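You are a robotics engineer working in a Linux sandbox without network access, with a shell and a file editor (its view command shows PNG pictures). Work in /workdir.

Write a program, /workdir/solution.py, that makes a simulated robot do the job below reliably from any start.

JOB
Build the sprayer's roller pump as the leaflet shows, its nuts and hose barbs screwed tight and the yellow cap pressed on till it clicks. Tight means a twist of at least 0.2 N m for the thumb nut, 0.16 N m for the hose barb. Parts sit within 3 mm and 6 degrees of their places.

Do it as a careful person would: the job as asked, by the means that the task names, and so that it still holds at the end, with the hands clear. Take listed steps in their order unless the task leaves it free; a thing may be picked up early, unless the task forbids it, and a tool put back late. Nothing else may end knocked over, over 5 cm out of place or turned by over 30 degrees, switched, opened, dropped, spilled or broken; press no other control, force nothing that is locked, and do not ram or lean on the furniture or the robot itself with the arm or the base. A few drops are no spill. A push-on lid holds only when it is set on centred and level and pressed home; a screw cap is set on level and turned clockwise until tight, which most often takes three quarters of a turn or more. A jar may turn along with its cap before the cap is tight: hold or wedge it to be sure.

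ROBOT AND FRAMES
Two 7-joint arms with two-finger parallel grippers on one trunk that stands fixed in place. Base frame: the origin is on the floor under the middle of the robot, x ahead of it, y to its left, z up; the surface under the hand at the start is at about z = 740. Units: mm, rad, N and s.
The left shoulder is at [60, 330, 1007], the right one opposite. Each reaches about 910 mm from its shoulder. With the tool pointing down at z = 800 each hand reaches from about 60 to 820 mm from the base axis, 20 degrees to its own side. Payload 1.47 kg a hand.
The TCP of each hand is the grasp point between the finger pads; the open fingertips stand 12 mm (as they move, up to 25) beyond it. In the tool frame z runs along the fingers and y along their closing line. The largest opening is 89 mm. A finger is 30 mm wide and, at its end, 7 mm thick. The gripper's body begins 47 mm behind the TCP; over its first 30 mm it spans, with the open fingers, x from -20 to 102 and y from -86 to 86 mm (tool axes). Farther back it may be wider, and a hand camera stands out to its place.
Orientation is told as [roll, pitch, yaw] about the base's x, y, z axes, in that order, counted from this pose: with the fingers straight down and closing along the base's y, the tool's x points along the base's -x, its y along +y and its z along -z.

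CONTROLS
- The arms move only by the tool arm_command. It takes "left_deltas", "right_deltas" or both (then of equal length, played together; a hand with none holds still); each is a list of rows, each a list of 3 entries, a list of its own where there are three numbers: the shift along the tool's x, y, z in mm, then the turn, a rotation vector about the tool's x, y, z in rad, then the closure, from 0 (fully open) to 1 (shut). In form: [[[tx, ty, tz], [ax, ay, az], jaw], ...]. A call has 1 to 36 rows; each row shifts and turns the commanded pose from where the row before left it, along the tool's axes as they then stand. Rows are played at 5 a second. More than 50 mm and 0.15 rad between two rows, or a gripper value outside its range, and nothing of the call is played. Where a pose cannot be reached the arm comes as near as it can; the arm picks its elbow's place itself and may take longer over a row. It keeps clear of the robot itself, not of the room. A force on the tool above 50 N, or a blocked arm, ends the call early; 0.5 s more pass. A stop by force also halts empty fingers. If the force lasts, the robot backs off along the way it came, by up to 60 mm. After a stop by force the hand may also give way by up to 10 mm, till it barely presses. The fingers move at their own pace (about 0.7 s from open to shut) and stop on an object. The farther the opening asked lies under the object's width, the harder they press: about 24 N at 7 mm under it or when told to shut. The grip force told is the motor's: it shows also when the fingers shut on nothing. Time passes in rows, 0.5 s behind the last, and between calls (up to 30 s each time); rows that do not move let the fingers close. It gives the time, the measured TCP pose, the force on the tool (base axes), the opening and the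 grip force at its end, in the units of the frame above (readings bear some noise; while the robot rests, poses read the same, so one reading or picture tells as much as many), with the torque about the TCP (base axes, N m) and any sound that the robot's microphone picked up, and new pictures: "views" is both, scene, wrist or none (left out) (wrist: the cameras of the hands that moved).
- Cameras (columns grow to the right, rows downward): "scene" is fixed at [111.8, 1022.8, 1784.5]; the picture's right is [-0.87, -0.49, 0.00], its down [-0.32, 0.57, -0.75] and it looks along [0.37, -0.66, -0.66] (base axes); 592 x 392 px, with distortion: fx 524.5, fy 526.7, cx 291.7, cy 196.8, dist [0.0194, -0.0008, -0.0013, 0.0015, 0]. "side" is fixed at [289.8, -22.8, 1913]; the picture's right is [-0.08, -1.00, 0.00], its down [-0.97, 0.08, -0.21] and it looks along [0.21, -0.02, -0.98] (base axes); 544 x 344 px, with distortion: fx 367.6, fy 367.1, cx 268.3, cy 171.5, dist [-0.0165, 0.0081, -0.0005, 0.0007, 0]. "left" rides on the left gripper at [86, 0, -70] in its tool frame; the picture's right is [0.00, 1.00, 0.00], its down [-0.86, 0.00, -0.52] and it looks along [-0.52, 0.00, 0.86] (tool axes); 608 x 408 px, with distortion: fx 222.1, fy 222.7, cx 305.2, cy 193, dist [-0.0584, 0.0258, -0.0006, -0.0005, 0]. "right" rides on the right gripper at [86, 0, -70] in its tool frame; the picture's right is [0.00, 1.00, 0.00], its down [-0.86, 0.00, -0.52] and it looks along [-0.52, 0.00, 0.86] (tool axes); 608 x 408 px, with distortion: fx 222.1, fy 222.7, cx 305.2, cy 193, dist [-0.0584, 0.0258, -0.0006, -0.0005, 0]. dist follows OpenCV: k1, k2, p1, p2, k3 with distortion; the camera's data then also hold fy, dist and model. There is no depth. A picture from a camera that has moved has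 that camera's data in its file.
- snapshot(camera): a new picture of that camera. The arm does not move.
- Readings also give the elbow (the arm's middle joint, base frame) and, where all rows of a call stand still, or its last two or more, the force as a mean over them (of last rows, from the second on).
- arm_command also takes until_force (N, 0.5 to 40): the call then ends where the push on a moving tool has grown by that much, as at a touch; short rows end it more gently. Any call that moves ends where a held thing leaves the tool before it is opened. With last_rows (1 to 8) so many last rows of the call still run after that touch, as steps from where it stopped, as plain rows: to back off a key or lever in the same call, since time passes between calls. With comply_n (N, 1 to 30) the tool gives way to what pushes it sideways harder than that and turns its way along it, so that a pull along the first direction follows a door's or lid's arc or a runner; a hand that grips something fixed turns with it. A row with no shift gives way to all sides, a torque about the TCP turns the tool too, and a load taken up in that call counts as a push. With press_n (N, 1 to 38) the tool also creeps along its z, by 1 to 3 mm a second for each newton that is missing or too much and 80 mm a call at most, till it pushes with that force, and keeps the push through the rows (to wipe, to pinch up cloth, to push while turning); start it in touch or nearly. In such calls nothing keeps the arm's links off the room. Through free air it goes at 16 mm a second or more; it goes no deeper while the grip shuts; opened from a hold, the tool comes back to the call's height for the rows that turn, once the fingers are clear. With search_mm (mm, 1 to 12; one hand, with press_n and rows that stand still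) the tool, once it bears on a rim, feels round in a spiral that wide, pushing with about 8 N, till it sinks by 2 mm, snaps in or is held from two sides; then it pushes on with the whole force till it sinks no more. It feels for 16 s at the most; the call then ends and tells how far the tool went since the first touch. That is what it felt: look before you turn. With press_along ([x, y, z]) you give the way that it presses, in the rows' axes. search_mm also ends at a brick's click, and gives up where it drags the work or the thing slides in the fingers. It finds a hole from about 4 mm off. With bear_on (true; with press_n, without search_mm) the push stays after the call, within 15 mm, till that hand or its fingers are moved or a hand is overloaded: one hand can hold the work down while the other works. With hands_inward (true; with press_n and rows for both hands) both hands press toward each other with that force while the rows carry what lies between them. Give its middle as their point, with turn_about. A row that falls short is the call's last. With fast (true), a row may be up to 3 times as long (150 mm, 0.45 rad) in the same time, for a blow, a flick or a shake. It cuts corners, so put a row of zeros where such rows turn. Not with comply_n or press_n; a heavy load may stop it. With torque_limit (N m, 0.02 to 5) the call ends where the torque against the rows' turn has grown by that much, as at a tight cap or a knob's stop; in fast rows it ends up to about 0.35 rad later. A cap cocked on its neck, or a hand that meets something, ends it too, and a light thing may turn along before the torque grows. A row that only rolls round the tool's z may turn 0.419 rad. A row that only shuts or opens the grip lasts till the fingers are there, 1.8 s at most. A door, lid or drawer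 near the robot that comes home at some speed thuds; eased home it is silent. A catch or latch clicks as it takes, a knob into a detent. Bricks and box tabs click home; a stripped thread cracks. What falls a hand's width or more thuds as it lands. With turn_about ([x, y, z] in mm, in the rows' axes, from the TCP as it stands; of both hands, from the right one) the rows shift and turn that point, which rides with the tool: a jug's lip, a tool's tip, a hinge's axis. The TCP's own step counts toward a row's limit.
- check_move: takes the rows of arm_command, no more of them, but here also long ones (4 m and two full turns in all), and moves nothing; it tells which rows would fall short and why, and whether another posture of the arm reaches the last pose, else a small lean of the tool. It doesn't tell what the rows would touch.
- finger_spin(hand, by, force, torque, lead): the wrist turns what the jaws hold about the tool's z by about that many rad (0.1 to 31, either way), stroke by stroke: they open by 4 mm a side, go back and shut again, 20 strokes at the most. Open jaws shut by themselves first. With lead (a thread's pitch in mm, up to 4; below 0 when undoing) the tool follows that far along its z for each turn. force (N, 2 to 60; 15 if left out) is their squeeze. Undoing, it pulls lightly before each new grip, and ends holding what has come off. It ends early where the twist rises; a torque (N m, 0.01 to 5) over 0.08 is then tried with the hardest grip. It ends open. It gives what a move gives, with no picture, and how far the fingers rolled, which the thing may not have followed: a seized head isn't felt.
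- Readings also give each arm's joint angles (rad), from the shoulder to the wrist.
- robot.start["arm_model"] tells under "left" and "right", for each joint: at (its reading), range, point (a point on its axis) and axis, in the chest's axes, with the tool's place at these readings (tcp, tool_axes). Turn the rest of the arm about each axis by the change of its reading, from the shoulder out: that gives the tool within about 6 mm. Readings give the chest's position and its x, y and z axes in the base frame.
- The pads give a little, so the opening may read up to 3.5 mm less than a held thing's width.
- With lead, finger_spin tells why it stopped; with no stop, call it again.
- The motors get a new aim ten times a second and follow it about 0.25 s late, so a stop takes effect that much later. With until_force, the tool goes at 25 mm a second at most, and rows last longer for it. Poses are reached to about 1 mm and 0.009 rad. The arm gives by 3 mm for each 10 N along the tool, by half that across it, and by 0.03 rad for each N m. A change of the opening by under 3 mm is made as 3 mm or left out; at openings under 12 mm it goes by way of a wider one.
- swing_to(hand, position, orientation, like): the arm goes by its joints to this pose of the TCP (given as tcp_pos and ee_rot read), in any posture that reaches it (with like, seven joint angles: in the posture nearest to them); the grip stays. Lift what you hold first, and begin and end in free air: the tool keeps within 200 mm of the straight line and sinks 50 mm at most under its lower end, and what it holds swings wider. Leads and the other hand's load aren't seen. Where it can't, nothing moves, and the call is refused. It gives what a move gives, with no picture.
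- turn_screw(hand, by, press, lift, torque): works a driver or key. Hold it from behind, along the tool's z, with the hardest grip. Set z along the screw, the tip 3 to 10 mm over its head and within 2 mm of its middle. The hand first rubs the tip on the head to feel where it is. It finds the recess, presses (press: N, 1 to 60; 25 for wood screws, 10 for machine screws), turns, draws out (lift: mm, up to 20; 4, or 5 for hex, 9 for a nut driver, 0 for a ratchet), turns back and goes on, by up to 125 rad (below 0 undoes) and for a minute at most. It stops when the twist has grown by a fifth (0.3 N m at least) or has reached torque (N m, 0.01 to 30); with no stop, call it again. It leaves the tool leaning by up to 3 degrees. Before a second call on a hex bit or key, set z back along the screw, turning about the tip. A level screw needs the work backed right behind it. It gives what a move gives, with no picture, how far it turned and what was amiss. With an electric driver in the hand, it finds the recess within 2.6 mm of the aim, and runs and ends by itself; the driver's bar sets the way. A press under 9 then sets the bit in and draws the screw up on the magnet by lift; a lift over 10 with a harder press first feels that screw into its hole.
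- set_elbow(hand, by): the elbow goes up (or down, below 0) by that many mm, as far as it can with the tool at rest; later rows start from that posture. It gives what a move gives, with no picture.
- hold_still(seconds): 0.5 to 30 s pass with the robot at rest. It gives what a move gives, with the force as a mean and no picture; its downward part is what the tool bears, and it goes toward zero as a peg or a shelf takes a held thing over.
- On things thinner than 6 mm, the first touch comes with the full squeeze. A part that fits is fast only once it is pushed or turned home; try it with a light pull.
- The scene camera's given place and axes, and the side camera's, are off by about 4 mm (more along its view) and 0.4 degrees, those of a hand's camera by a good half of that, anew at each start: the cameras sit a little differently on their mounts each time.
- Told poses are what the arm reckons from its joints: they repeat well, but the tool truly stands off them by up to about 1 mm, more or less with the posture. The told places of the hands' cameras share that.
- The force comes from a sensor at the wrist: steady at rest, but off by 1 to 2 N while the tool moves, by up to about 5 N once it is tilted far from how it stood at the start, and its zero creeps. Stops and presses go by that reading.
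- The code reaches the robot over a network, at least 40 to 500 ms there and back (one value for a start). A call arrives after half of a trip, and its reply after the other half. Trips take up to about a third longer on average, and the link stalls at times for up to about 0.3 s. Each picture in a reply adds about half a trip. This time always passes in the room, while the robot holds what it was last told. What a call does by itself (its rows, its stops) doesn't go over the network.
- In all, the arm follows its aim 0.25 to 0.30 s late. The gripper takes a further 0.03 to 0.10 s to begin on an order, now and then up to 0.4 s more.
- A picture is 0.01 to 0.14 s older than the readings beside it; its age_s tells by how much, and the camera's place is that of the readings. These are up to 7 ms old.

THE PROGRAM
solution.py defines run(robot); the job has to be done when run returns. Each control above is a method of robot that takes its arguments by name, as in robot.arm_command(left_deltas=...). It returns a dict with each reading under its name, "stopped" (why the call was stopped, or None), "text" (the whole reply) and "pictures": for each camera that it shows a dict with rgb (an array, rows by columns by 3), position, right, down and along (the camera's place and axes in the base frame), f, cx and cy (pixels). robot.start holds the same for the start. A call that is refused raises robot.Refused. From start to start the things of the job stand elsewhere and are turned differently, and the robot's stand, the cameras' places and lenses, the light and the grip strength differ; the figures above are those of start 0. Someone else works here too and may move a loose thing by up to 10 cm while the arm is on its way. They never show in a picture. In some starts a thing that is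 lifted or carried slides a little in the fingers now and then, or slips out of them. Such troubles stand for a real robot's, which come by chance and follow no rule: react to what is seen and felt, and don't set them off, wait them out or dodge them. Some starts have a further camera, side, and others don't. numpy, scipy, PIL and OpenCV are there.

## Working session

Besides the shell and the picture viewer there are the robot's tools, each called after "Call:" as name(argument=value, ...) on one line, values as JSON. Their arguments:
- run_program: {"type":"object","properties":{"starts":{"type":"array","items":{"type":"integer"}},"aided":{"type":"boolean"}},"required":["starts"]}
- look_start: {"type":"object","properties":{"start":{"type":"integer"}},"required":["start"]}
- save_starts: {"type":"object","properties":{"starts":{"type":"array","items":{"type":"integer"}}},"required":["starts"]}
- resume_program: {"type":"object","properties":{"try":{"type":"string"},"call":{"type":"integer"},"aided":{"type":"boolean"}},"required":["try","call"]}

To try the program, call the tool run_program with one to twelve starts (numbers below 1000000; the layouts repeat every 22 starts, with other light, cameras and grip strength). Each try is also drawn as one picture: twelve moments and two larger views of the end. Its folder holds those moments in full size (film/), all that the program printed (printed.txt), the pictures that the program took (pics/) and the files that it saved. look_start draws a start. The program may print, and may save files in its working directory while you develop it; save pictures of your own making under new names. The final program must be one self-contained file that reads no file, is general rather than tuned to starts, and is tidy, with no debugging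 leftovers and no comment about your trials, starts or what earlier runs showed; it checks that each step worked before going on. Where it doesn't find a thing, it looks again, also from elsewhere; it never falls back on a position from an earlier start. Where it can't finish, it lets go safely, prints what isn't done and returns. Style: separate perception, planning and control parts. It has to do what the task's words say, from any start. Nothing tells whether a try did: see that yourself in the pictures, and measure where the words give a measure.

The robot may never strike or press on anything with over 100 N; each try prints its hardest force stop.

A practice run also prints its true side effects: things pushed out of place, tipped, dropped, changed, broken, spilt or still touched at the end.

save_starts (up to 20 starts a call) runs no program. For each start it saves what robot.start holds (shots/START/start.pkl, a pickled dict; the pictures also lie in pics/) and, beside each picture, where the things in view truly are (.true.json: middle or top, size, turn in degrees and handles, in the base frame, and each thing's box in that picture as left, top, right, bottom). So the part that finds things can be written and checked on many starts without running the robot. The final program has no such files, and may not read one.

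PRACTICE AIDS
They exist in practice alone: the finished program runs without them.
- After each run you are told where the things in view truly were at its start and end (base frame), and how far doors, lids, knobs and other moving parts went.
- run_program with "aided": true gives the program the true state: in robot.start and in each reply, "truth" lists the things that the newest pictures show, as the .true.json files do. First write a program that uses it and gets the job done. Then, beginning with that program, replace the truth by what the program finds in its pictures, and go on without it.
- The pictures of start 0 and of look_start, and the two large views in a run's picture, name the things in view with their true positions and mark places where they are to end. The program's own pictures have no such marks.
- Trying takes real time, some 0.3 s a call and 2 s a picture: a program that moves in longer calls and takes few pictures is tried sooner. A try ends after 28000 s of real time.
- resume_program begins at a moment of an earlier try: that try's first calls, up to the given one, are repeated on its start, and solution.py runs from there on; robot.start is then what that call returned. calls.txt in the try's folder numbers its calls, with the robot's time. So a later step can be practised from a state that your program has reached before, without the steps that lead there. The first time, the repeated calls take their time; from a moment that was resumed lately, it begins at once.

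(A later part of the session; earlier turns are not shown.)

Call:
run_program(starts=[205,206,207,208,209,210,148,107,146,122], aided=true)

```text
start 205: the program ran to its end; ended at 3598 s after 1428 calls; force stops 0; side effects: none; picture: runs/033_start205/film.png
truly, at the start (base frame, mm): slotted rotor middle [700.0, -99.0, 795.0], turned -80.0 degrees; pump roller middle [696.0, -416.0, 762.0], turned -122.0 degrees; pump roller middle [401.0, 4.0, 762.0], turned 105.0 degrees; pump roller middle [676.0, -312.0, 762.0], turned 6.0 degrees; pump roller middle [708.0, -203.0, 762.0], turned 124.0 degrees; pump roller middle [556.0, -400.0, 762.0], turned -68.0 degrees; pump roller middle [645.0, -182.0, 762.0], turned 160.0 degrees; pump roller middle [800.0, -302.0, 762.0], turned -13.0 degrees; pump roller middle [358.0, -232.0, 762.0], turned 28.0 degrees; end plate middle [728.0, 309.0, 752.0], turned -15.0 degrees; shaft seal middle [466.0, 363.0, 744.0], turned 129.0 degrees; pump bearing middle [446.0, 261.0, 745.0], turned -66.0 degrees; thumb nut middle [489.0, -46.0, 751.0], turned 170.0 degrees; thumb nut middle [688.0, -261.0, 751.0], turned 55.0 degrees; thumb nut middle [737.0, -285.0, 751.0], turned -5.0 degrees; thumb nut middle [782.0, -346.0, 751.0], turned -90.0 degrees
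truly, at the end (base frame, mm): slotted rotor middle [601.0, 0.0, 808.0], turned -45.0 degrees; pump roller middle [600.0, -33.0, 792.0], turned -40.0 degrees; pump roller middle [600.0, 34.0, 792.0], turned 117.0 degrees; pump roller middle [577.0, -23.0, 792.0], turned 43.0 degrees; pump roller middle [624.0, -23.0, 792.0], turned 76.0 degrees; pump roller middle [577.0, 24.0, 792.0], turned -88.0 degrees; pump roller middle [566.0, 0.0, 792.0], turned 177.0 degrees; pump roller middle [633.0, 0.0, 792.0], turned 52.0 degrees; pump roller middle [623.0, 23.0, 792.0], turned 32.0 degrees; end plate middle [600.0, -1.0, 827.0], turned -90.0 degrees; pump bearing middle [601.0, 0.0, 836.0], turned -79.0 degrees; thumb nut middle [641.0, 41.0, 834.0], turned -45.0 degrees; thumb nut middle [559.0, 41.0, 834.0], turned 97.0 degrees; thumb nut middle [559.0, -41.0, 834.0], turned 20.0 degrees; thumb nut middle [641.0, -41.0, 834.0], turned -36.0 degrees; hose barb middle [600.0, 100.0, 811.0], turned 99.0 degrees
503 Setback: the right arm did not get there: stopped in row 3 (right hand): the held thing left the tool; the commanded pose is now the measured one.
766 Setback: the fingers missed the hose barb.
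819 Setback: the fingers missed the hose barb.
972 Setback: the fingers missed the hose barb.
1428 Not done: hose barb 2, cap 1

start 206: the program ran to its end; ended at 2218 s after 1222 calls; force stops 0; side effects: none; picture: runs/033_start206/film.png
truly, at the start (base frame, mm): slotted rotor middle [384.0, 197.0, 795.0], turned -128.0 degrees; pump roller middle [485.0, 49.0, 762.0], turned -53.0 degrees; pump roller middle [848.0, -21.0, 762.0], turned 105.0 degrees; pump roller middle [764.0, -97.0, 762.0], turned 133.0 degrees; pump roller middle [655.0, -66.0, 762.0], turned 179.0 degrees; pump roller middle [691.0, 303.0, 762.0], turned 80.0 degrees; pump roller middle [418.0, -20.0, 762.0], turned 72.0 degrees; pump roller middle [378.0, -14.0, 762.0], turned 35.0 degrees; pump roller middle [407.0, -145.0, 762.0], turned -165.0 degrees; end plate middle [540.0, 624.0, 752.0], turned -156.0 degrees; shaft seal middle [481.0, 273.0, 744.0], turned 167.0 degrees; pump bearing middle [808.0, 578.0, 745.0], turned 89.0 degrees; thumb nut middle [722.0, 177.0, 751.0], turned 178.0 degrees; thumb nut middle [558.0, -235.0, 751.0], turned -94.0 degrees; thumb nut middle [784.0, -28.0, 751.0], turned 0.0 degrees; thumb nut middle [489.0, 115.0, 751.0], turned 149.0 degrees
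truly, at the end (base frame, mm): slotted rotor middle [600.0, 200.0, 808.0], turned -136.0 degrees; pump roller middle [600.0, 233.0, 792.0], turned -82.0 degrees; pump roller middle [600.0, 167.0, 792.0], turned 19.0 degrees; pump roller middle [623.0, 177.0, 792.0], turned -163.0 degrees; pump roller middle [576.0, 176.0, 792.0], turned -116.0 degrees; pump roller middle [624.0, 223.0, 792.0], turned 150.0 degrees; pump roller middle [633.0, 200.0, 792.0], turned 38.0 degrees; pump roller middle [578.0, 224.0, 792.0], turned -127.0 degrees; end plate middle [600.0, 200.0, 827.0], turned 180.0 degrees; shaft seal middle [600.0, 200.0, 827.0], turned -60.0 degrees; pump bearing middle [600.0, 200.0, 836.0], turned 61.0 degrees; thumb nut middle [641.0, 159.0, 834.0], turned 174.0 degrees; thumb nut middle [559.0, 159.0, 834.0], turned -66.0 degrees; thumb nut middle [559.0, 241.0, 834.0], turned 53.0 degrees; thumb nut middle [641.0, 241.0, 834.0], turned 141.0 degrees; hose barb middle [600.0, 300.0, 811.0], turned 55.0 degrees
632 Setback: the left arm did not get there: stopped in row 5 (left hand): the held thing left the tool; the commanded pose is now the measured one.
745 Setback: the fingers missed the hose barb.
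799 Setback: the fingers missed the hose barb.
928 Setback: the fingers missed the hose barb.
981 Setback: the fingers missed the hose barb.
1033 Setback: the fingers missed the hose barb.
1086 Setback: the fingers missed the hose barb.
1222 The pump is built.

start 207: the program ran to its end; ended at 1458 s after 798 calls; force stops 0; side effects: none; picture: runs/033_start207/film.png
truly, at the start (base frame, mm): slotted rotor middle [674.0, 255.0, 795.0], turned 180.0 degrees; pump roller middle [478.0, -190.0, 762.0], turned -93.0 degrees; pump roller middle [481.0, 228.0, 762.0], turned 28.0 degrees; pump roller middle [759.0, 135.0, 762.0], turned -112.0 degrees; pump roller middle [668.0, -237.0, 762.0], turned 6.0 degrees; pump roller middle [541.0, -284.0, 762.0], turned 137.0 degrees; pump roller middle [766.0, -253.0, 762.0], turned -154.0 degrees; pump roller middle [612.0, -376.0, 762.0], turned -101.0 degrees; pump roller middle [751.0, 55.0, 762.0], turned 87.0 degrees; end plate middle [588.0, 565.0, 752.0], turned -36.0 degrees; shaft seal middle [431.0, 368.0, 744.0], turned 40.0 degrees; pump bearing middle [781.0, 387.0, 745.0], turned -39.0 degrees; thumb nut middle [672.0, -83.0, 751.0], turned 7.0 degrees; thumb nut middle [472.0, 21.0, 751.0], turned -168.0 degrees; thumb nut middle [383.0, 22.0, 751.0], turned -94.0 degrees; thumb nut middle [692.0, -35.0, 751.0], turned -162.0 degrees
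truly, at the end (base frame, mm): slotted rotor middle [600.0, 100.0, 808.0], turned 180.0 degrees; pump roller middle [624.0, 123.0, 792.0], turned -19.0 degrees; pump roller middle [601.0, 134.0, 792.0], turned -124.0 degrees; pump roller middle [577.0, 77.0, 792.0], turned 33.0 degrees; pump roller middle [577.0, 123.0, 792.0], turned 106.0 degrees; pump roller middle [600.0, 67.0, 792.0], turned -88.0 degrees; pump roller middle [568.0, 100.0, 792.0], turned -77.0 degrees; pump roller middle [624.0, 77.0, 792.0], turned 94.0 degrees; end plate middle [600.0, 100.0, 827.0], turned -90.0 degrees; shaft seal middle [600.0, 100.0, 827.0], turned 13.0 degrees; pump bearing middle [600.0, 100.0, 836.0], turned -75.0 degrees; thumb nut middle [559.0, 59.0, 834.0], turned 0.0 degrees; thumb nut middle [559.0, 141.0, 834.0], turned -99.0 degrees; thumb nut middle [641.0, 141.0, 834.0], turned -67.0 degrees; thumb nut middle [641.0, 59.0, 834.0], turned -108.0 degrees; hose barb middle [600.0, 0.0, 811.0], turned -63.0 degrees
798 The pump is built.

start 208: the program ran to its end; ended at 1750 s after 1023 calls; force stops 0; side effects: none; picture: runs/033_start208/film.png
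truly, at the start (base frame, mm): slotted rotor middle [450.0, 224.0, 792.0], turned 135.0 degrees; pump roller middle [484.0, -70.0, 762.0], turned 21.0 degrees; pump roller middle [482.0, -265.0, 762.0], turned 146.0 degrees; pump roller middle [466.0, 94.0, 762.0], turned 22.0 degrees; pump roller middle [757.0, -130.0, 762.0], turned -173.0 degrees; pump roller middle [794.0, -252.0, 762.0], turned 72.0 degrees; pump roller middle [642.0, -327.0, 762.0], turned 150.0 degrees; pump roller middle [761.0, -77.0, 762.0], turned 83.0 degrees; pump roller middle [443.0, -161.0, 762.0], turned -103.0 degrees; end plate middle [497.0, 403.0, 752.0], turned -73.0 degrees; shaft seal middle [891.0, 258.0, 744.0], turned 123.0 degrees; pump bearing middle [727.0, 192.0, 745.0], turned 43.0 degrees; thumb nut middle [750.0, -440.0, 751.0], turned -116.0 degrees; thumb nut middle [717.0, -275.0, 751.0], turned 83.0 degrees; thumb nut middle [739.0, -386.0, 751.0], turned 21.0 degrees; thumb nut middle [713.0, -180.0, 751.0], turned 164.0 degrees
truly, at the end (base frame, mm): pump roller middle [578.0, 24.0, 792.0], turned 89.0 degrees; pump roller middle [601.0, 34.0, 792.0], turned -154.0 degrees; pump roller middle [623.0, -23.0, 792.0], turned -169.0 degrees; pump roller middle [600.0, -33.0, 792.0], turned 135.0 degrees; pump roller middle [568.0, 0.0, 792.0], turned 175.0 degrees; pump roller middle [633.0, 0.0, 792.0], turned 132.0 degrees; pump roller middle [623.0, 23.0, 792.0], turned -101.0 degrees; end plate middle [601.0, 0.0, 827.0], turned -90.0 degrees; shaft seal middle [600.0, 0.0, 827.0], turned 93.0 degrees; pump bearing middle [600.0, 0.0, 836.0], turned -19.0 degrees; thumb nut middle [641.0, -41.0, 834.0], turned -77.0 degrees; thumb nut middle [641.0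, 41.0, 834.0], turned 107.0 degrees; thumb nut middle [559.0, -41.0, 834.0], turned 101.0 degrees; thumb nut middle [559.0, 41.0, 834.0], turned -125.0 degrees; hose barb middle [600.0, 100.0, 811.0], turned -65.0 degrees; hose barb middle [600.0, -100.0, 811.0], turned -48.0 degrees
60 Setback: the rotor does not go in.
669 Setback: the left arm did not get there: stopped in row 3 (left hand): the held thing left the tool; the commanded pose is now the measured one.
886 Setback: the left arm did not get there: stopped in row 3 (left hand): the held thing left the tool; the commanded pose is now the measured one.
1023 The pump is built.

start 209: the program ran to its end; ended at 1520 s after 855 calls; force stops 0; side effects: none; picture: runs/033_start209/film.png
truly, at the start (base frame, mm): slotted rotor middle [408.0, 56.0, 795.0], turned 170.0 degrees; pump roller middle [381.0, -137.0, 762.0], turned 93.0 degrees; pump roller middle [651.0, -212.0, 762.0], turned 157.0 degrees; pump roller middle [756.0, 27.0, 762.0], turned -62.0 degrees; pump roller middle [624.0, -68.0, 762.0], turned 100.0 degrees; pump roller middle [628.0, -286.0, 762.0], turned -92.0 degrees; pump roller middle [746.0, -16.0, 762.0], turned -46.0 degrees; pump roller middle [736.0, -85.0, 762.0], turned -170.0 degrees; pump roller middle [665.0, -122.0, 762.0], turned 178.0 degrees; end plate middle [599.0, 473.0, 752.0], turned -96.0 degrees; shaft seal middle [675.0, 302.0, 744.0], turned -88.0 degrees; pump bearing middle [843.0, 401.0, 745.0], turned -132.0 degrees; thumb nut middle [734.0, 220.0, 751.0], turned 160.0 degrees; thumb nut middle [392.0, -200.0, 751.0], turned 133.0 degrees; thumb nut middle [449.0, -220.0, 751.0], turned 133.0 degrees; thumb nut middle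 [779.0, -237.0, 751.0], turned -2.0 degrees
truly, at the end (base frame, mm): slotted rotor middle [600.0, 100.0, 808.0], turned 179.0 degrees; pump roller middle [624.0, 123.0, 792.0], turned 176.0 degrees; pump roller middle [567.0, 101.0, 792.0], turned 178.0 degrees; pump roller middle [600.0, 65.0, 792.0], turned 2.0 degrees; pump roller middle [601.0, 132.0, 792.0], turned 61.0 degrees; pump roller middle [578.0, 124.0, 792.0], turned -124.0 degrees; pump roller middle [633.0, 99.0, 792.0], turned -32.0 degrees; pump roller middle [623.0, 77.0, 792.0], turned 133.0 degrees; pump roller middle [577.0, 77.0, 792.0], turned -161.0 degrees; end plate middle [601.0, 99.0, 827.0], turned -90.0 degrees; shaft seal middle [600.0, 100.0, 827.0], turned -102.0 degrees; pump bearing middle [600.0, 100.0, 836.0], turned 168.0 degrees; thumb nut middle [559.0, 59.0, 834.0], turned -176.0 degrees; thumb nut middle [641.0, 141.0, 834.0], turned 158.0 degrees; thumb nut middle [559.0, 141.0, 834.0], turned 174.0 degrees; thumb nut middle [641.0, 59.0, 834.0], turned 22.0 degrees
855 The pump is built.

start 210: the program ran to its end; ended at 2207 s after 1032 calls; force stops 0; side effects: none; picture: runs/033_start210/film.png
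truly, at the start (base frame, mm): slotted rotor middle [357.0, 215.0, 792.0], turned 103.0 degrees; pump roller middle [729.0, 146.0, 762.0], turned -25.0 degrees; pump roller middle [395.0, -123.0, 762.0], turned 24.0 degrees; pump roller middle [484.0, -341.0, 762.0], turned 11.0 degrees; pump roller middle [476.0, -24.0, 762.0], turned -81.0 degrees; pump roller middle [598.0, -407.0, 762.0], turned 68.0 degrees; pump roller middle [732.0, -29.0, 762.0], turned 161.0 degrees; pump roller middle [780.0, -139.0, 762.0], turned 178.0 degrees; pump roller middle [724.0, -289.0, 762.0], turned 110.0 degrees; end plate middle [711.0, 579.0, 752.0], turned -20.0 degrees; shaft seal middle [733.0, 260.0, 744.0], turned -172.0 degrees; pump bearing middle [620.0, 316.0, 745.0], turned 38.0 degrees; thumb nut middle [747.0, 86.0, 751.0], turned -7.0 degrees; thumb nut middle [451.0, 98.0, 751.0], turned -168.0 degrees; thumb nut middle [574.0, -324.0, 751.0], turned 71.0 degrees; thumb nut middle [693.0, -138.0, 751.0], turned 10.0 degrees
truly, at the end (base frame, mm): slotted rotor middle [600.0, 100.0, 808.0], turned 91.0 degrees; pump roller middle [624.0, 123.0, 792.0], turned 37.0 degrees; pump roller middle [576.0, 124.0, 792.0], turned -40.0 degrees; pump roller middle [577.0, 76.0, 792.0], turned -61.0 degrees; pump roller middle [600.0, 67.0, 792.0], turned 138.0 degrees; pump roller middle [600.0, 134.0, 792.0], turned 161.0 degrees; pump roller middle [633.0, 99.0, 792.0], turned -121.0 degrees; pump roller middle [623.0, 77.0, 792.0], turned 79.0 degrees; end plate middle [601.0, 100.0, 827.0], turned 0.0 degrees; shaft seal middle [601.0, 100.0, 827.0], turned 150.0 degrees; pump bearing middle [600.0, 100.0, 836.0], turned 90.0 degrees; thumb nut middle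 [641.0, 59.0, 834.0], turned -26.0 degrees; thumb nut middle [641.0, 141.0, 834.0], turned -157.0 degrees; thumb nut middle [559.0, 141.0, 834.0], turned 112.0 degrees; thumb nut middle [559.0, 59.0, 834.0], turned 19.0 degrees; hose barb middle [600.0, 200.0, 811.0], turned 113.0 degrees
60 Setback: the rotor does not go in.
128 Setback: the rotor does not go in.
196 Setback: the rotor does not go in.
1032 The pump is built.

start 148: the program ran to its end; ended at 1762 s after 920 calls; force stops 0; side effects: none; picture: runs/033_start148/film.png
truly, at the start (base frame, mm): slotted rotor middle [716.0, 203.0, 795.0], turned -86.0 degrees; pump roller middle [684.0, -81.0, 762.0], turned 86.0 degrees; pump roller middle [605.0, -323.0, 762.0], turned 33.0 degrees; pump roller middle [355.0, -200.0, 762.0], turned -75.0 degrees; pump roller middle [724.0, -17.0, 762.0], turned -67.0 degrees; pump roller middle [644.0, -68.0, 762.0], turned 88.0 degrees; pump roller middle [711.0, 34.0, 762.0], turned 160.0 degrees; pump roller middle [461.0, -25.0, 762.0], turned -80.0 degrees; pump roller middle [732.0, -176.0, 762.0], turned -133.0 degrees; end plate middle [626.0, 559.0, 752.0], turned 133.0 degrees; shaft seal middle [725.0, 176.0, 744.0], turned 69.0 degrees; pump bearing middle [658.0, 373.0, 745.0], turned -160.0 degrees; thumb nut middle [417.0, 160.0, 751.0], turned -26.0 degrees; thumb nut middle [488.0, 185.0, 751.0], turned 109.0 degrees; thumb nut middle [396.0, -281.0, 751.0], turned -21.0 degrees; thumb nut middle [467.0, -70.0, 751.0], turned 116.0 degrees
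truly, at the end (base frame, mm): slotted rotor middle [600.0, 100.0, 808.0], turned -92.0 degrees; pump roller middle [600.0, 67.0, 792.0], turned 134.0 degrees; pump roller middle [568.0, 101.0, 792.0], turned 61.0 degrees; pump roller middle [578.0, 123.0, 792.0], turned -124.0 degrees; pump roller middle [624.0, 123.0, 792.0], turned -2.0 degrees; pump roller middle [576.0, 77.0, 792.0], turned 128.0 degrees; pump roller middle [633.0, 100.0, 792.0], turned -147.0 degrees; pump roller middle [601.0, 134.0, 792.0], turned -145.0 degrees; pump roller middle [623.0, 76.0, 792.0], turned -145.0 degrees; end plate middle [601.0, 100.0, 827.0], turned 90.0 degrees; pump bearing middle [601.0, 100.0, 836.0], turned 165.0 degrees; thumb nut middle [641.0, 141.0, 834.0], turned -15.0 degrees; thumb nut middle [559.0, 141.0, 834.0], turned 90.0 degrees; thumb nut middle [641.0, 59.0, 834.0], turned 2.0 degrees; thumb nut middle [559.0, 59.0, 834.0], turned 99.0 degrees; hose barb middle [600.0, 200.0, 811.0], turned 11.0 degrees
72 Setback: the left arm did not get there: stopped in row 6 (left hand): the held thing left the tool; the commanded pose is now the measured one.
699 Setback: the left arm did not get there: stopped (left hand): the held thing left the tool; the commanded pose is now the measured one.
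920 The pump is built.

start 107: the program ran to its end; ended at 1655 s after 821 calls; force stops 0; side effects: none; picture: runs/033_start107/film.png
truly, at the start (base frame, mm): slotted rotor middle [508.0, 212.0, 795.0], turned 138.0 degrees; pump roller middle [521.0, 81.0, 762.0], turned -55.0 degrees; pump roller middle [509.0, -73.0, 762.0], turned 166.0 degrees; pump roller middle [790.0, 8.0, 762.0], turned -89.0 degrees; pump roller middle [535.0, -307.0, 762.0], turned -100.0 degrees; pump roller middle [520.0, -163.0, 762.0], turned 179.0 degrees; pump roller middle [729.0, -167.0, 762.0], turned 168.0 degrees; pump roller middle [510.0, -21.0, 762.0], turned -150.0 degrees; pump roller middle [703.0, -387.0, 762.0], turned -171.0 degrees; end plate middle [573.0, 458.0, 752.0], turned -148.0 degrees; shaft seal middle [845.0, 391.0, 744.0], turned 62.0 degrees; pump bearing middle [716.0, 343.0, 745.0], turned -61.0 degrees; thumb nut middle [766.0, -225.0, 751.0], turned 30.0 degrees; thumb nut middle [442.0, -226.0, 751.0], turned 109.0 degrees; thumb nut middle [759.0, -293.0, 751.0], turned -10.0 degrees; thumb nut middle [408.0, -135.0, 751.0], turned 31.0 degrees
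truly, at the end (base frame, mm): slotted rotor middle [650.0, 50.0, 808.0], turned 135.0 degrees; pump roller middle [684.0, 50.0, 792.0], turned -56.0 degrees; pump roller middle [650.0, 84.0, 792.0], turned 154.0 degrees; pump roller middle [673.0, 27.0, 792.0], turned -117.0 degrees; pump roller middle [617.0, 50.0, 792.0], turned -86.0 degrees; pump roller middle [627.0, 74.0, 792.0], turned -167.0 degrees; pump roller middle [650.0, 17.0, 792.0], turned -160.0 degrees; pump roller middle [675.0, 74.0, 792.0], turned -49.0 degrees; pump roller middle [627.0, 27.0, 792.0], turned -137.0 degrees; end plate middle [651.0, 50.0, 827.0], turned -180.0 degrees; shaft seal middle [650.0, 50.0, 827.0], turned 2.0 degrees; pump bearing middle [651.0, 50.0, 836.0], turned -91.0 degrees; thumb nut middle [691.0, 9.0, 834.0], turned 68.0 degrees; thumb nut middle [609.0, 91.0, 834.0], turned 132.0 degrees; thumb nut middle [609.0, 9.0, 834.0], turned 13.0 degrees; thumb nut middle [691.0, 91.0, 834.0], turned 59.0 degrees
821 The pump is built.

start 146: the program ran to its end; ended at 1713 s after 913 calls; force stops 0; side effects: none; picture: runs/033_start146/film.png
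truly, at the start (base frame, mm): slotted rotor middle [673.0, 306.0, 795.0], turned 170.0 degrees; pump roller middle [388.0, 67.0, 762.0], turned 9.0 degrees; pump roller middle [569.0, -322.0, 762.0], turned 39.0 degrees; pump roller middle [656.0, -93.0, 762.0], turned 19.0 degrees; pump roller middle [754.0, -125.0, 762.0], turned 69.0 degrees; pump roller middle [706.0, -195.0, 762.0], turned 68.0 degrees; pump roller middle [404.0, 140.0, 762.0], turned 134.0 degrees; pump roller middle [478.0, -102.0, 762.0], turned -87.0 degrees; pump roller middle [585.0, -226.0, 766.0], turned -90.0 degrees; end plate middle [514.0, 474.0, 752.0], turned -110.0 degrees; shaft seal middle [466.0, 233.0, 744.0], turned -42.0 degrees; pump bearing middle [659.0, 484.0, 745.0], turned -122.0 degrees; thumb nut middle [688.0, -316.0, 751.0], turned 84.0 degrees; thumb nut middle [632.0, -351.0, 751.0], turned -77.0 degrees; thumb nut middle [446.0, 28.0, 751.0], turned -118.0 degrees; thumb nut middle [786.0, -237.0, 751.0], turned -80.0 degrees
truly, at the end (base frame, mm): slotted rotor middle [600.0, 100.0, 808.0], turned 134.0 degrees; pump roller middle [624.0, 124.0, 792.0], turned 83.0 degrees; pump roller middle [577.0, 124.0, 792.0], turned 2.0 degrees; pump roller middle [577.0, 77.0, 792.0], turned 30.0 degrees; pump roller middle [624.0, 76.0, 792.0], turned 27.0 degrees; pump roller middle [600.0, 67.0, 792.0], turned 117.0 degrees; pump roller middle [633.0, 100.0, 792.0], turned 145.0 degrees; pump roller middle [600.0, 134.0, 792.0], turned -101.0 degrees; pump roller middle [567.0, 100.0, 792.0], turned -70.0 degrees; end plate middle [601.0, 100.0, 827.0], turned 180.0 degrees; shaft seal middle [600.0, 100.0, 827.0], turned -45.0 degrees; pump bearing middle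 [601.0, 100.0, 836.0], turned -165.0 degrees; thumb nut middle [559.0, 59.0, 834.0], turned 120.0 degrees; thumb nut middle [559.0, 141.0, 834.0], turned -38.0 degrees; thumb nut middle [641.0, 141.0, 834.0], turned -93.0 degrees; thumb nut middle [641.0, 59.0, 834.0], turned -56.0 degrees
646 Setback: the fingers missed the hose barb.
764 Setback: the fingers missed the hose barb.
913 The pump is built.

start 122: the program ran to its end; ended at 1705 s after 956 calls; force stops 0; side effects: none; picture: runs/033_start122/film.png
truly, at the start (base frame, mm): slotted rotor middle [357.0, 215.0, 792.0], turned 103.0 degrees; pump roller middle [729.0, 146.0, 762.0], turned -25.0 degrees; pump roller middle [395.0, -123.0, 762.0], turned 24.0 degrees; pump roller middle [484.0, -341.0, 762.0], turned 11.0 degrees; pump roller middle [476.0, -24.0, 762.0], turned -81.0 degrees; pump roller middle [598.0, -407.0, 762.0], turned 68.0 degrees; pump roller middle [732.0, -29.0, 762.0], turned 161.0 degrees; pump roller middle [780.0, -139.0, 762.0], turned 178.0 degrees; pump roller middle [724.0, -289.0, 762.0], turned 110.0 degrees; end plate middle [711.0, 579.0, 752.0], turned -20.0 degrees; shaft seal middle [733.0, 260.0, 744.0], turned -172.0 degrees; pump bearing middle [620.0, 316.0, 745.0], turned 38.0 degrees; thumb nut middle [747.0, 86.0, 751.0], turned -7.0 degrees; thumb nut middle [451.0, 98.0, 751.0], turned -168.0 degrees; thumb nut middle [574.0, -324.0, 751.0], turned 71.0 degrees; thumb nut middle [693.0, -138.0, 751.0], turned 10.0 degrees
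truly, at the end (base frame, mm): slotted rotor middle [600.0, 100.0, 808.0], turned 178.0 degrees; pump roller middle [624.0, 123.0, 792.0], turned 31.0 degrees; pump roller middle [633.0, 100.0, 792.0], turned 49.0 degrees; pump roller middle [577.0, 124.0, 792.0], turned -19.0 degrees; pump roller middle [623.0, 77.0, 792.0], turned -54.0 degrees; pump roller middle [568.0, 101.0, 792.0], turned 92.0 degrees; pump roller middle [601.0, 134.0, 792.0], turned 160.0 degrees; pump roller middle [600.0, 67.0, 792.0], turned -130.0 degrees; pump roller middle [576.0, 77.0, 792.0], turned 139.0 degrees; end plate middle [600.0, 100.0, 827.0], turned -90.0 degrees; shaft seal middle [600.0, 100.0, 827.0], turned 119.0 degrees; pump bearing middle [600.0, 100.0, 836.0], turned 40.0 degrees; thumb nut middle [559.0, 59.0, 834.0], turned -40.0 degrees; thumb nut middle [641.0, 141.0, 834.0], turned -156.0 degrees; thumb nut middle [641.0, 59.0, 834.0], turned 146.0 degrees; thumb nut middle [559.0, 141.0, 834.0], turned 4.0 degrees
400 Setback: the right arm did not get there: stopped in row 4 (right hand): the held thing left the tool; the commanded pose is now the measured one.
531 Setback: the left arm did not get there: stopped in row 5 (left hand): the held thing left the tool; the commanded pose is now the measured one.
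956 The pump is built.
```

```bash
cd /workdir; cat /tmp/maps_a.txt | awk 'NF>5' | cut -c1-330 | head -50; wc -l /tmp/maps_a.txt
```

```text
25_start25 0 33s e0.7   ('unused', ['roller[0.98](935.1,-459.8,749.5 tilt 90)', 'roller[0.96](936.3,-405.3,749.4 tilt 90)']) 
25_start28 52 19s e1.2 {'bearing': 1}  ('unused', ['bearin[0.98](910.1,453.8,739.6)']) ['bearing true [911. 455. 745.] 0 got None']
25_start28 337 17s e1.5 {'bearing': 1}  ('unused', ['bearin[0.97](909.9,454.0,739.9)']) ['bearing true [911. 455. 745.] 0 got None']
25_start28 1220 18s e2.6 {'bearing': 1}  ('unused', ['bearin[0.92](912.4,454.7,740.2)']) ['bearing true [911. 455. 745.] 0 got None']
27_start31 205 58s e0.0 {'seal': 1}  ('unused', ['seal[0.98](542.4,281.4,764.3)']) 
27_start31 574 51s e1.6 {'seal': 1}  ('unused', ['seal[0.98](542.4,281.8,764.3)']) ['seal true [543. 282. 768.] 0 got None']
28_start37 0 13s e0.7   ('unused', ['hose b[0.94](563.9,-105.3,764.4 tilt 97)']) 
28_start38 0 58s e0.9 {'seal': 1}   ['seal true [725. 176. 744.] 0 got None']
28_start38 123 26s e0.9   ('unused', ['roller[0.98](962.3,681.7,749.5 tilt 90)']) 
28_start38 266 24s e0.8   ('unused', ['roller[0.98](911.3,684.2,749.5 tilt 90)']) 
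28_start38 325 27s e0.6   ('unused', ['roller[0.99](954.7,680.1,749.4 tilt 90)', 'roller[0.91](929.4,-360.0,749.4 tilt 90)']) 
28_start38 384 26s e0.8   ('unused', ['roller[0.98](909.7,685.9,749.5 tilt 90)', 'roller[0.92](931.2,-361.1,749.4 tilt 90)']) 
28_start38 435 26s e0.6   ('unused', ['roller[0.96](911.5,683.3,749.4 tilt 90)']) 
28_start38 547 41s e1.0   ('unused', ['roller[0.98](955.3,679.7,749.5 tilt 90)', 'roller[0.96](929.5,-360.2,749.4 tilt 90)']) 
28_start38 596 27s e0.6   ('unused', ['roller[0.93](954.2,678.9,749.6 tilt 90)']) 
28_start40 0 44s e1.9  ['roller[1.13](446.0,12.0,740.1)']  ['roller true [ 466. -107.  762.] 0 got roller(464.5,-104.0,740.3)', 'roller true [ 669. -452.  762.] 0 got roller(665.6,-449.3,740.4)', 'roller true [ 459. -194.  762.] 0 got roller(457.0,-191.4,740.3)', 'thumb nut true [ 376. -217.  751.] 0 got thumb (375.0,-214.0,740.
28_start40 155 37s e1.8  ['roller[1.14](490.3,-32.2,740.2)'] ('unused', ['roller[0.98](931.4,-458.5,749.5 tilt 90)', 'roller[0.90](566.6,-87.7,757.5 tilt 90)']) ['thumb nut true [ 376. -217.  751.] 0 got thumb (376.3,-212.7,741.2)']
28_start40 226 40s e1.6  ['roller[1.05](389.8,37.4,740.2)'] ('unused', ['roller[0.96](947.9,-508.4,749.6 tilt 90)']) ['thumb nut true [ 376. -217.  751.] 0 got thumb (373.2,-215.2,740.6)']
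28_start40 428 38s e1.7  ['roller[1.14](356.1,41.9,740.6)'] ('unused', ['roller[0.96](921.6,-460.5,749.5 tilt 90)', 'roller[0.93](919.2,-477.2,749.6 tilt 90)']) ['thumb nut true [ 376. -217.  751.] 0 got thumb (375.8,-213.2,741.5)']
28_start40 502 23s e1.7    ['thumb nut true [743. -98. 751.] 0 got thumb (739.4,-98.2,739.7)']
86 /tmp/maps_a.txt
```

```bash
cd /workdir && grep -n -B16 "fingers missed" runs/033_start205/log.txt | cut -c1-230 | head -40; grep -n -B22 "does not go in" runs/033_start210/log.txt | cut -c1-230 | head -24
```

```text
833-754 l arm_c 1  t1258 [598.8  99.8 891.8] F [-0.3  0.   0.5] w 0.0 g 22.6 tw 0.01  
834-755 l arm_c 2  t1259 [598.8  98.7 871.4] F [0.1 0.1 0.3] w 0.0 g 22.9 tw 0.01  
835-756 l arm_c 8 {'press_n': 8.0, 'comply_n': 1.5} t1261 [599.2  99.6 860.8] F [ 0.7 -0.5  5.9] w 0.0 g 22.0 tw 0.02  
836-   # touch hose barb -0.5
837-757 l arm_c 4  t1262 [597.6 100.1 891.8] F [-0.4 -0.1  0.4] w 0.0 g 22.6 tw -0.00  
838-== state 757 next hose barb 2
839-   # plan right hose barb(847.2,-382.3,756.9 tilt 98) lean 32 face 33 open 45/19 cost 9.6 -> [ 665.05 -494.85  770.99]
840-758 l swing   t1269 [ 330.5  480.2 1020.1] F [0.1 0.  0.3] w 0.0 g 22.6 tw -0.00  cpu1.3
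841-759 r swing   t1272 [ 860.1 -374.   834. ] F [ 0.7 -0.4 -0.7] w 0.0 g 23.0 tw 0.03  
842-760 r arm_c 2  t1273 [ 860.  -374.2  831.4] F [ 0.7 -0.4 -0.2] w 0.0 g 23.2 tw 0.03  
843-761 r arm_c 1  t1274 [ 860.  -374.2  831.4] F [ 0.6 -0.2 -0.1] w 44.5 g 0.1 tw 0.03  
844-   # A 762 hose barb(847.7,-382.7,756.7 tilt 98) 0.73 moved [ 0.38 -0.07  0.03]
845-763 r arm_c 3  t1276 [ 859.9 -374.4  803.9] F [ 0.3 -0.4  0. ] w 44.5 g 0.1 tw 0.03  
846-764 r arm_c 8 {'until_force': 4.0} t1278 [ 859.5 -374.8  771.6] F [ 0.5  0.1 -0.4] w 44.5 g 0.1 tw 0.03  
847-765 r arm_c 1  t1279 [ 859.6 -374.7  771.6] F [ 0.6  0.3 -0.3] w 10.4 g 0.1 tw 0.03  
848-766 r arm_c 1  t1280 [ 859.6 -374.7  771.6] F [ 0.5  0.1 -0.4] w 44.5 g 0.0 tw 0.02  
849:Setback: the fingers missed the hose barb.
--
871-802 l swing   t1329 [549.  129.1 959.3] F [-0.1  0.6  0.5] w 88.8 g 0.1 tw 0.00  
872-804 l swing   t1332 [599.3  -0.9 900. ] F [-0.3  0.   0.2] w 88.8 g 0.1 tw 0.01  
873-806 l swing   t1335 [599.4  -1.  899.7] F [-0.3  0.2  0.3] w 88.8 g 0.1 tw -0.01  
874-808 l swing   t1337 [599.1  -1.4 900. ] F [-0.2  0.1  0.6] w 88.8 g 0.1 tw -0.00  
875-810 l swing   t1340 [599.1  -0.9 900. ] F [-0.1 -0.1  0.3] w 88.8 g 0.0 tw 0.01  
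876-   # map ['pump body(599.1,-1.2,739.9 y-0.1)', 'rotor(599.7,-0.9,752.4 y-0.2)', 'roller(621.9,21.8,770.5)', 'roller(599.4,32.6,770.5)', 'roller(576.1,22.7,770.5)', 'roller(565.4,-0.5,770.5)', 'roller(576.0,-24.2,770.5)', 'roll
877-== state 811 next hose barb 2
878-   # plan right hose barb(920.4,-326.2,756.2 tilt 98) lean 57 face 35 open 45/19 cost 12.4 -> [ 661.79 -251.76  768.5 ]
879-812 l swing   t1354 [ 329.5  480.7 1019.9] F [-0.1  0.3  0.4] w 88.8 g 0.1 tw 0.00  cpu8.1
880-813 r swing   t1356 [ 902.4 -338.6  829. ] F [-0.1 -0.6 -0.6] w 88.8 g 0.1 tw 0.03  
881-814 r arm_c 1  t1358 [ 902.3 -338.6  828.7] F [-0.1 -0.5 -0.7] w 45.2 g 0.0 tw 0.03  
882-   # A 815 hose barb(920.1,-326.4,756.3 tilt 98) 0.68 moved [-0.18 -0.33  0.01]
883-816 r arm_c 3  t1359 [ 902.3 -338.6  801.4] F [ 0.6 -0.3 -0.7] w 45.2 g 0.0 tw 0.03  
884-817 r arm_c 8 {'until_force': 4.0} t1361 [ 901.9 -338.7  768.2] F [-0.2 -0.4 -0.6] w 45.2 g 0.1 tw 0.03  
885-818 r arm_c 1  t1363 [ 901.9 -338.7  768.2] F [ 0.  -0.3 -0.6] w 10.8 g 0.1 tw 0.03  
886-819 r arm_c 1  t1364 [ 901.9 -338.7  768.2] F [-0.3 -0.2 -0.5] w 44.9 g 0.1 tw 0.03  
887:Setback: the fingers missed the hose barb.
--
967-955 l swing   t1805 [549.1 129.  959.7] F [0.2 0.  0.7] w 88.8 g 0.0 tw -0.01  
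968-957 l swing   t1808 [599.5  -1.8 899.9] F [ 0.2 -0.2  0.2] w 88.8 g 0.1 tw 0.01  
969-959 l swing   t1811 [599.2  -0.9 899.8] F [-0.1 -0.2  0.4] w 88.8 g 0.1 tw 0.00  
970-961 l swing   t1814 [598.9  -1.3 899.7] F [-0.2 -0.3  0.4] w 88.8 g 0.0 tw 0.00  
25-== state 42 next rotor 19
26-   # plan left rotor(372.9,231.2,740.9 tilt 24) lean -24 face -134 open 29/15 cost 1.8 -> 0
27-43 l swing   t109 [342.9 200.4 896.4] F [0.3 0.2 0.3] w 88.8 g 0.3 tw 0.01  cpu33.9
28-44 l arm_c 1  t111 [342.9 200.3 896.4] F [0.2 0.2 0.2] w 28.8 g 0.0 tw 0.02  
29-   # A 45 rotor(373.8,230.9,741.0 tilt 24) 0.78 moved [ 0.87 -0.06  0.17] err [ 0.98 -0.15 -0.33] tilt 25 yaw 103.0
30-46 l arm_c 2  t113 [343.9 200.8 882. ] F [0.3 0.3 0.2] w 28.8 g 0.2 tw 0.02  
31-47 l arm_c 11 {'until_force': 4.0} t116 [343.7 201.  837.6] F [0.  0.3 0.3] w 28.8 g 0.2 tw 0.02  
32-48 l arm_c 1  t117 [344.  200.1 837.7] F [0.2 0.2 0. ] w 14.7 g 19.8 tw 0.05  
33-49 l arm_c 5  t119 [344.1 200.4 868.3] F [ 0.2  0.2 -3. ] w 14.7 g 19.8 tw 0.03  
34-50 l arm_c 4  t121 [344.  200.4 930.7] F [ 0.   0.2 -3.2] w 14.7 g 18.9 tw 0.02  
35-51 l swing   t123 [600.6 100.3 947.5] F [-0.2  0.1 -3.1] w 14.7 g 19.7 tw -0.01  
36-   # held 52 rotor | [ 1.09 -0.02 -0.02] [-0.   0.1 -0.1] 0.37 | [ 2.87  0.1  -0.98] [ 0.   4.2 -0.4] 0.75 true [ 2.47  0.21 -1.82] tilt 4
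37-   # pump pump body(600.1,100.2,739.1 y-0.4) 0.75
38-53 l arm_c 3  t125 [600.2  99.5 913.5] F [ 0.   0.1 -3.3] w 14.7 g 19.2 tw -0.00  
39-   # held 54 rotor | [ 0.08 -0.07 -0.02] [0.  0.1 0.1] 0.33 | [ 3.5   0.1  -3.86] [-0.   4.2 -0.5] 0.79 true [ 2.28  0.23 -3.83] tilt 4
40-   # pump pump body(600.6,99.5,740.0 y-0.4) 0.77
41-55 l arm_c 2  t127 [600.8  98.6 909.3] F [ 0.2  0.  -2.9] w 14.7 g 20.2 tw -0.00  
42-56 l arm_c 19 {'press_n': 8.0, 'comply_n': 1.5} t132 [600.5  97.8 900.8] F [-2.   0.9  6. ] w 14.7 g 19.8 tw -0.05  
43-57 l arm_c 2 {'press_n': 8.0, 'search_mm': 4} t147 [594.5 103.  895.7] F [-0.2  0.1 -2.1] w 14.7 g 19.2 tw -0.00 {'stopped': 'stopped in row 2 (left hand): it sank and bears again, or is held from two sides', 'the left tool wen
44-58 l arm_c 15 {'press_n': 8.0, 'comply_n': 1.5} t151 [591.7 104.1 893.1] F [-2.1  1.   3.7] w 14.7 g 19.7 tw 0.05  
45-59 l arm_c 16 {'press_n': 8.0, 'comply_n': 1.5} t155 [591.4 106.6 871.3] F [ 0.6 -0.1  4. ] w 14.7 g 19.2 tw 0.07  
46-60 l arm_c 8 {'press_n': 8.0, 'comply_n': 1.5} t158 [591.4 106.6 871.3] F [0.7 0.3 4.1] w 14.7 g 19.1 tw 0.01  
47:Setback: the rotor does not go in.
--
```

```bash
cd /workdir && for s in 205 206 146; do echo == $s; grep -E "# plan.*hose|# A .*hose|fingers missed|# held.*hose" runs/033_start$s/log.txt | cut -c1-200; done; echo; grep -h -E -A14 "# plan.*hose.*tilt" runs/02[5-8]*/log.txt runs/033*/log.txt | grep -E "# plan|missed" | sed -E 's/.*(lean -?[0-9]+).*open ([0-9]+\/[0-9]+).*/\1 \2/' | tr '\n' ';'
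```

```text
== 205
   # plan left hose barb(759.6,14.8,755.8 tilt 97) lean 0 face 44 open 69/52 cost 8.6 -> [668.53 220.84 773.2 ]
   # A 682 hose barb(759.9,14.3,755.7 tilt 97) 0.75 moved [ 0.48 -0.38 -0.03]
   # plan left hose barb(676.1,189.1,756.2 tilt 97) lean -34 face 104 open 33/19 cost 7.1 -> [670.31 235.53 788.08]
   # A 696 hose barb(677.0,189.2,756.1 tilt 97) 0.66 moved [ 0.57  0.   -0.09]
   # plan left hose barb(669.8,213.3,740.0 y29.2) lean 0 face -15 open 33/19 cost 0.9 -> 0
   # A 713 hose barb(669.3,210.0,740.0 y29.2) 0.76 moved [-0.53 -3.35 -0.07]
   # held 720 hose  | [-0.27 -0.    0.06] [-0.  -0.1 -0. ] 0.70 | [-1.3   0.03  1.85] [-0.   2.9 -0.2] 0.75
   # held 722 hose  | [ 0.05 -0.05  0.04] [-0.  -0.   0.3] 0.70 | [-0.81 -0.    1.7 ] [-0.   3.3  0. ] 0.75
   # plan right hose barb(847.2,-382.3,756.9 tilt 98) lean 32 face 33 open 45/19 cost 9.6 -> [ 665.05 -494.85  770.99]
   # A 762 hose barb(847.7,-382.7,756.7 tilt 98) 0.73 moved [ 0.38 -0.07  0.03]
Setback: the fingers missed the hose barb.
   # plan right hose barb(920.4,-326.2,756.2 tilt 98) lean 57 face 35 open 45/19 cost 12.4 -> [ 661.79 -251.76  768.5 ]
   # A 815 hose barb(920.1,-326.4,756.3 tilt 98) 0.68 moved [-0.18 -0.33  0.01]
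Setback: the fingers missed the hose barb.
   # plan right hose barb(929.3,-315.0,756.5 tilt 98) lean 57 face 29 open 45/19 cost 13.8 -> [ 656.82 -530.62  768.43]
   # A 968 hose barb(929.2,-315.1,756.6 tilt 98) 0.70 moved [-0.14 -0.14  0.01]
Setback: the fingers missed the hose barb.
== 206
   # plan right hose barb(439.0,89.8,756.3 tilt 98) lean -34 face -167 open 33/19 cost 6.9 -> [410.12  68.87 787.77]
   # A 741 hose barb(440.2,90.1,756.4 tilt 98) 0.53 moved [ 1.13  0.48 -0.03]
Setback: the fingers missed the hose barb.
   # plan left hose barb(441.3,90.6,756.6 tilt 98) lean -34 face -168 open 33/19 cost 6.9 -> [410.9   74.07 787.85]
   # A 795 hose barb(441.0,90.1,756.7 tilt 98) 0.64 moved [-0.27 -0.5  -0.15]
Setback: the fingers missed the hose barb.
   # plan left hose barb(671.0,34.0,756.5 tilt 97) lean 15 face -45 open 33/19 cost 6.1 -> [433.53 -44.71 769.7 ]
   # A 847 hose barb(669.9,33.0,756.7 tilt 97) 0.70 moved [-1.15 -1.01  0.07]
   # plan right hose barb(441.6,90.6,756.6 tilt 98) lean -34 face -167 open 33/19 cost 8.5 -> [410.16 103.83 787.74]
   # A 862 hose barb(442.3,90.7,756.7 tilt 98) 0.56 moved [ 0.63  0.3  -0.09]
   # plan right hose barb(387.0,110.9,740.1 y-16.7) lean 0 face 60 open 33/19 cost 0.9 -> 1
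   # A 877 hose barb(384.1,111.9,740.0 y-17.7) 0.53 moved [-2.88  1.03 -0.06]
   # held 885 hose  | [-0.5  -0.05  0.05] [ 0.  -0.1 -0.3] 0.66 | [-1.57 -0.03  1.72] [-0.   3.1 -0.3] 0.68
   # held 887 hose  | [-0.05  0.    0.05] [ 0.  -0.1 -0.3] 0.65 | [-1.2  -0.02  1.87] [-0.   3.6 -0.4] 0.76
   # plan left hose barb(412.1,-7.8,756.3 tilt 97) lean -34 face -60 open 33/19 cost 7.6 -> [409.95 -24.63 788.  ]
   # A 924 hose barb(411.6,-6.8,756.4 tilt 98) 0.59 moved [-0.59  0.96 -0.1 ]
Setback: the fingers missed the hose barb.
   # plan right hose barb(413.7,-6.3,756.1 tilt 98) lean -34 face -61 open 33/19 cost 7.7 -> [390.35  -9.05 787.82]
   # A 977 hose barb(412.9,-5.6,756.5 tilt 99) 0.60 moved [-0.87  0.73 -0.04]
Setback: the fingers missed the hose barb.
   # plan left hose barb(413.1,-5.5,755.5 tilt 97) lean -34 face -61 open 33/19 cost 9.3 -> [384.34 -49.81 788.04]
   # A 1029 hose barb(411.6,-5.6,755.9 tilt 98) 0.61 moved [-1.55 -0.05  0.1 ]
Setback: the fingers missed the hose barb.
   # plan right hose barb(413.0,-5.9,757.1 tilt 98) lean -34 face -61 open 33/19 cost 9.2 -> [384.77  60.32 787.81]
   # A 1082 hose barb(413.2,-6.6,757.1 tilt 98) 0.57 moved [ 0.24 -0.57 -0.19]
Setback: the fingers missed the hose barb.
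   # plan left hose barb(413.0,-6.6,756.8 tilt 98) lean -34 face -60 open 33/19 cost 11.1 -> [376.15 -29.94 787.69]
   # A 1134 hose barb(411.9,-6.3,756.9 tilt 99) 0.68 moved [-1.61 -0.01 -0.15]
   # plan left hose barb(353.2,-30.0,740.0 y0.3) lean 0 face -45 open 33/19 cost 0.7 -> 0
   # A 1149 hose barb(350.7,-30.7,739.9 y0.6) 0.66 moved [-2.53 -0.71 -0.13]
   # held 1157 hose  | [0.   0.   0.04] [-0.  -0.   0.6] 0.70 | [-0.74  0.08  1.3 ] [-0.   2.7  0.3] 0.82
   # held 1159 hose  | [0.02 0.01 0.03] [-0.   0.   0.2] 0.70 | [-0.79  0.03  1.24] [0.  2.6 0. ] 0.84
== 146
   # plan left hose barb(750.7,-65.5,756.5 tilt 97) lean 15 face -57 open 33/19 cost 6.5 -> [ 383.71 -116.18  770.54]
   # A 626 hose barb(749.5,-66.4,756.5 tilt 98) 0.64 moved [-0.8  -0.76 -0.08]
   # plan right hose barb(443.8,-258.0,756.0 tilt 97) lean -34 face -54 open 33/19 cost 7.1 -> [ 437.72 -259.03  788.15]
   # A 642 hose barb(443.3,-257.6,755.8 tilt 97) 0.57 moved [-0.73  0.29 -0.11]
Setback: the fingers missed the hose barb.
   # plan right hose barb(398.1,-158.3,756.1 tilt 97) lean -34 face 107 open 33/19 cost 6.7 -> [ 409.9  -139.6   788.15]
   # A 695 hose barb(399.2,-159.9,756.2 tilt 97) 0.61 moved [ 0.   -2.   -0.08]
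   # plan right hose barb(389.0,-134.8,740.0 y-13.2) lean 0 face 30 open 33/19 cost 0.9 -> 1
   # A 710 hose barb(387.9,-132.7,739.9 y-10.3) 0.61 moved [-1.1   2.1  -0.16]
   # held 717 hose  | [-0.48 -0.03  0.06] [-0. -0. -0.] 0.52 | [-1.53 -0.02  1.71] [-0.   2.5  0.1] 0.69
   # held 719 hose  | [ 0.02 -0.05  0.08] [-0.1 -0.   0.2] 0.55 | [-1.02 -0.02  1.77] [-0.1  3.2  0.3] 0.67
   # plan right hose barb(444.0,-257.6,755.9 tilt 97) lean -34 face -54 open 33/19 cost 8.5 -> [ 398.37 -186.25  788.08]
   # A 760 hose barb(443.2,-257.3,755.7 tilt 97) 0.61 moved [-1.08  0.07 -0.14]
Setback: the fingers missed the hose barb.
   # plan right hose barb(443.4,-256.5,755.8 tilt 96) lean -30 face -56 open 33/19 cost 9.8 -> [ 358.75 -150.24  787.58]
   # A 813 hose barb(441.3,-254.9,755.0 tilt 95) 0.66 moved [-1.54  1.9  -0.21]
   # plan left hose barb(354.4,-173.3,740.0 y18.9) lean 0 face -60 open 33/19 cost 0.9 -> 0
   # A 827 hose barb(353.6,-174.6,739.9 y19.1) 0.76 moved [-0.83 -1.27 -0.11]
   # held 835 hose  | [-0.22  0.14 -0.  ] [0.  0.  0.1] 0.77 | [-0.83  0.18  0.81] [0.1 1.4 0. ] 0.80
   # held 837 hose  | [0.02 0.07 0.01] [ 0.1  0.  -0.2] 0.71 | [-0.38  0.09  0.79] [ 0.1  2.  -0.2] 0.77

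lean -34 33/19;lean -34 33/19;lean -34 33/19;Setback: the fingers missed the hose barb.;lean -30 33/19;lean -30 33/19;lean -34 33/19;lean -34 33/19;lean -34 33/19;lean -34 33/19;lean -34 33/19;lean -34 26/19;lean 15 33/19;lean -34 33/19;lean -34 33/19;lean -34 33/19;lean 15 33/19;lean -30 33/19;lean 17 68/52;lean -34 33/19;lean 17 69/52;lean -34 33/19;lean -34 33/19;lean -34 33/19;lean -34 33/19;lean 0 68/52;lean -34 33/19;lean -34 33/19;lean -34 33/19;lean 0 33/19;lean -34 33/19;lean -25 33/19;lean -34 33/19;lean 0 33/19;lean -34 33/19;lean -34 33/19;lean 15 33/19;lean -34 33/19;lean 0 45/19;lean -34 33/19;lean -34 33/19;lean -34 33/19;lean 0 33/19;lean 0 33/19;lean -34 33/19;lean -34 33/19;lean 15 33/19;lean -34 33/19;Setback: the fingers missed the hose barb.;lean -34 33/19;lean -34 33/19;Setback: the fingers missed the hose barb.;lean -30 33/19;lean 0 33/19;lean -34 33/19;lean 0 36/19;lean -34 33/19;lean 0 69/52;lean -34 33/19;lean 32 45/19;Setback: the fingers missed the hose barb.;lean 57 45/19;Setback: the fingers missed the hose barb.;lean 57 45/19;Setback: the fingers missed the hose barb.;lean -34 33/19;Setback: the fingers missed the hose barb.;lean -34 33/19;Setback: the fingers missed the hose barb.;lean 15 33/19;lean -34 33/19;lean -34 33/19;Setback: the fingers missed the hose barb.;lean -34 33/19;Setback: the fingers missed the hose barb.;lean -34 33/19;Setback: the fingers missed the hose barb.;lean -34 33/19;Setback: the fingers missed the hose barb.;lean -34 33/19;lean -34 33/19;lean -34 33/19;lean 0 33/19;lean -34 33/19;lean 0 68/52;lean -34 33/19;lean -34 33/19;lean 0 33/19;lean -34 33/19;lean 0 69/52;lean -30 33/19;lean 0 33/19;lean -34 33/19;lean -34 33/19;
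```

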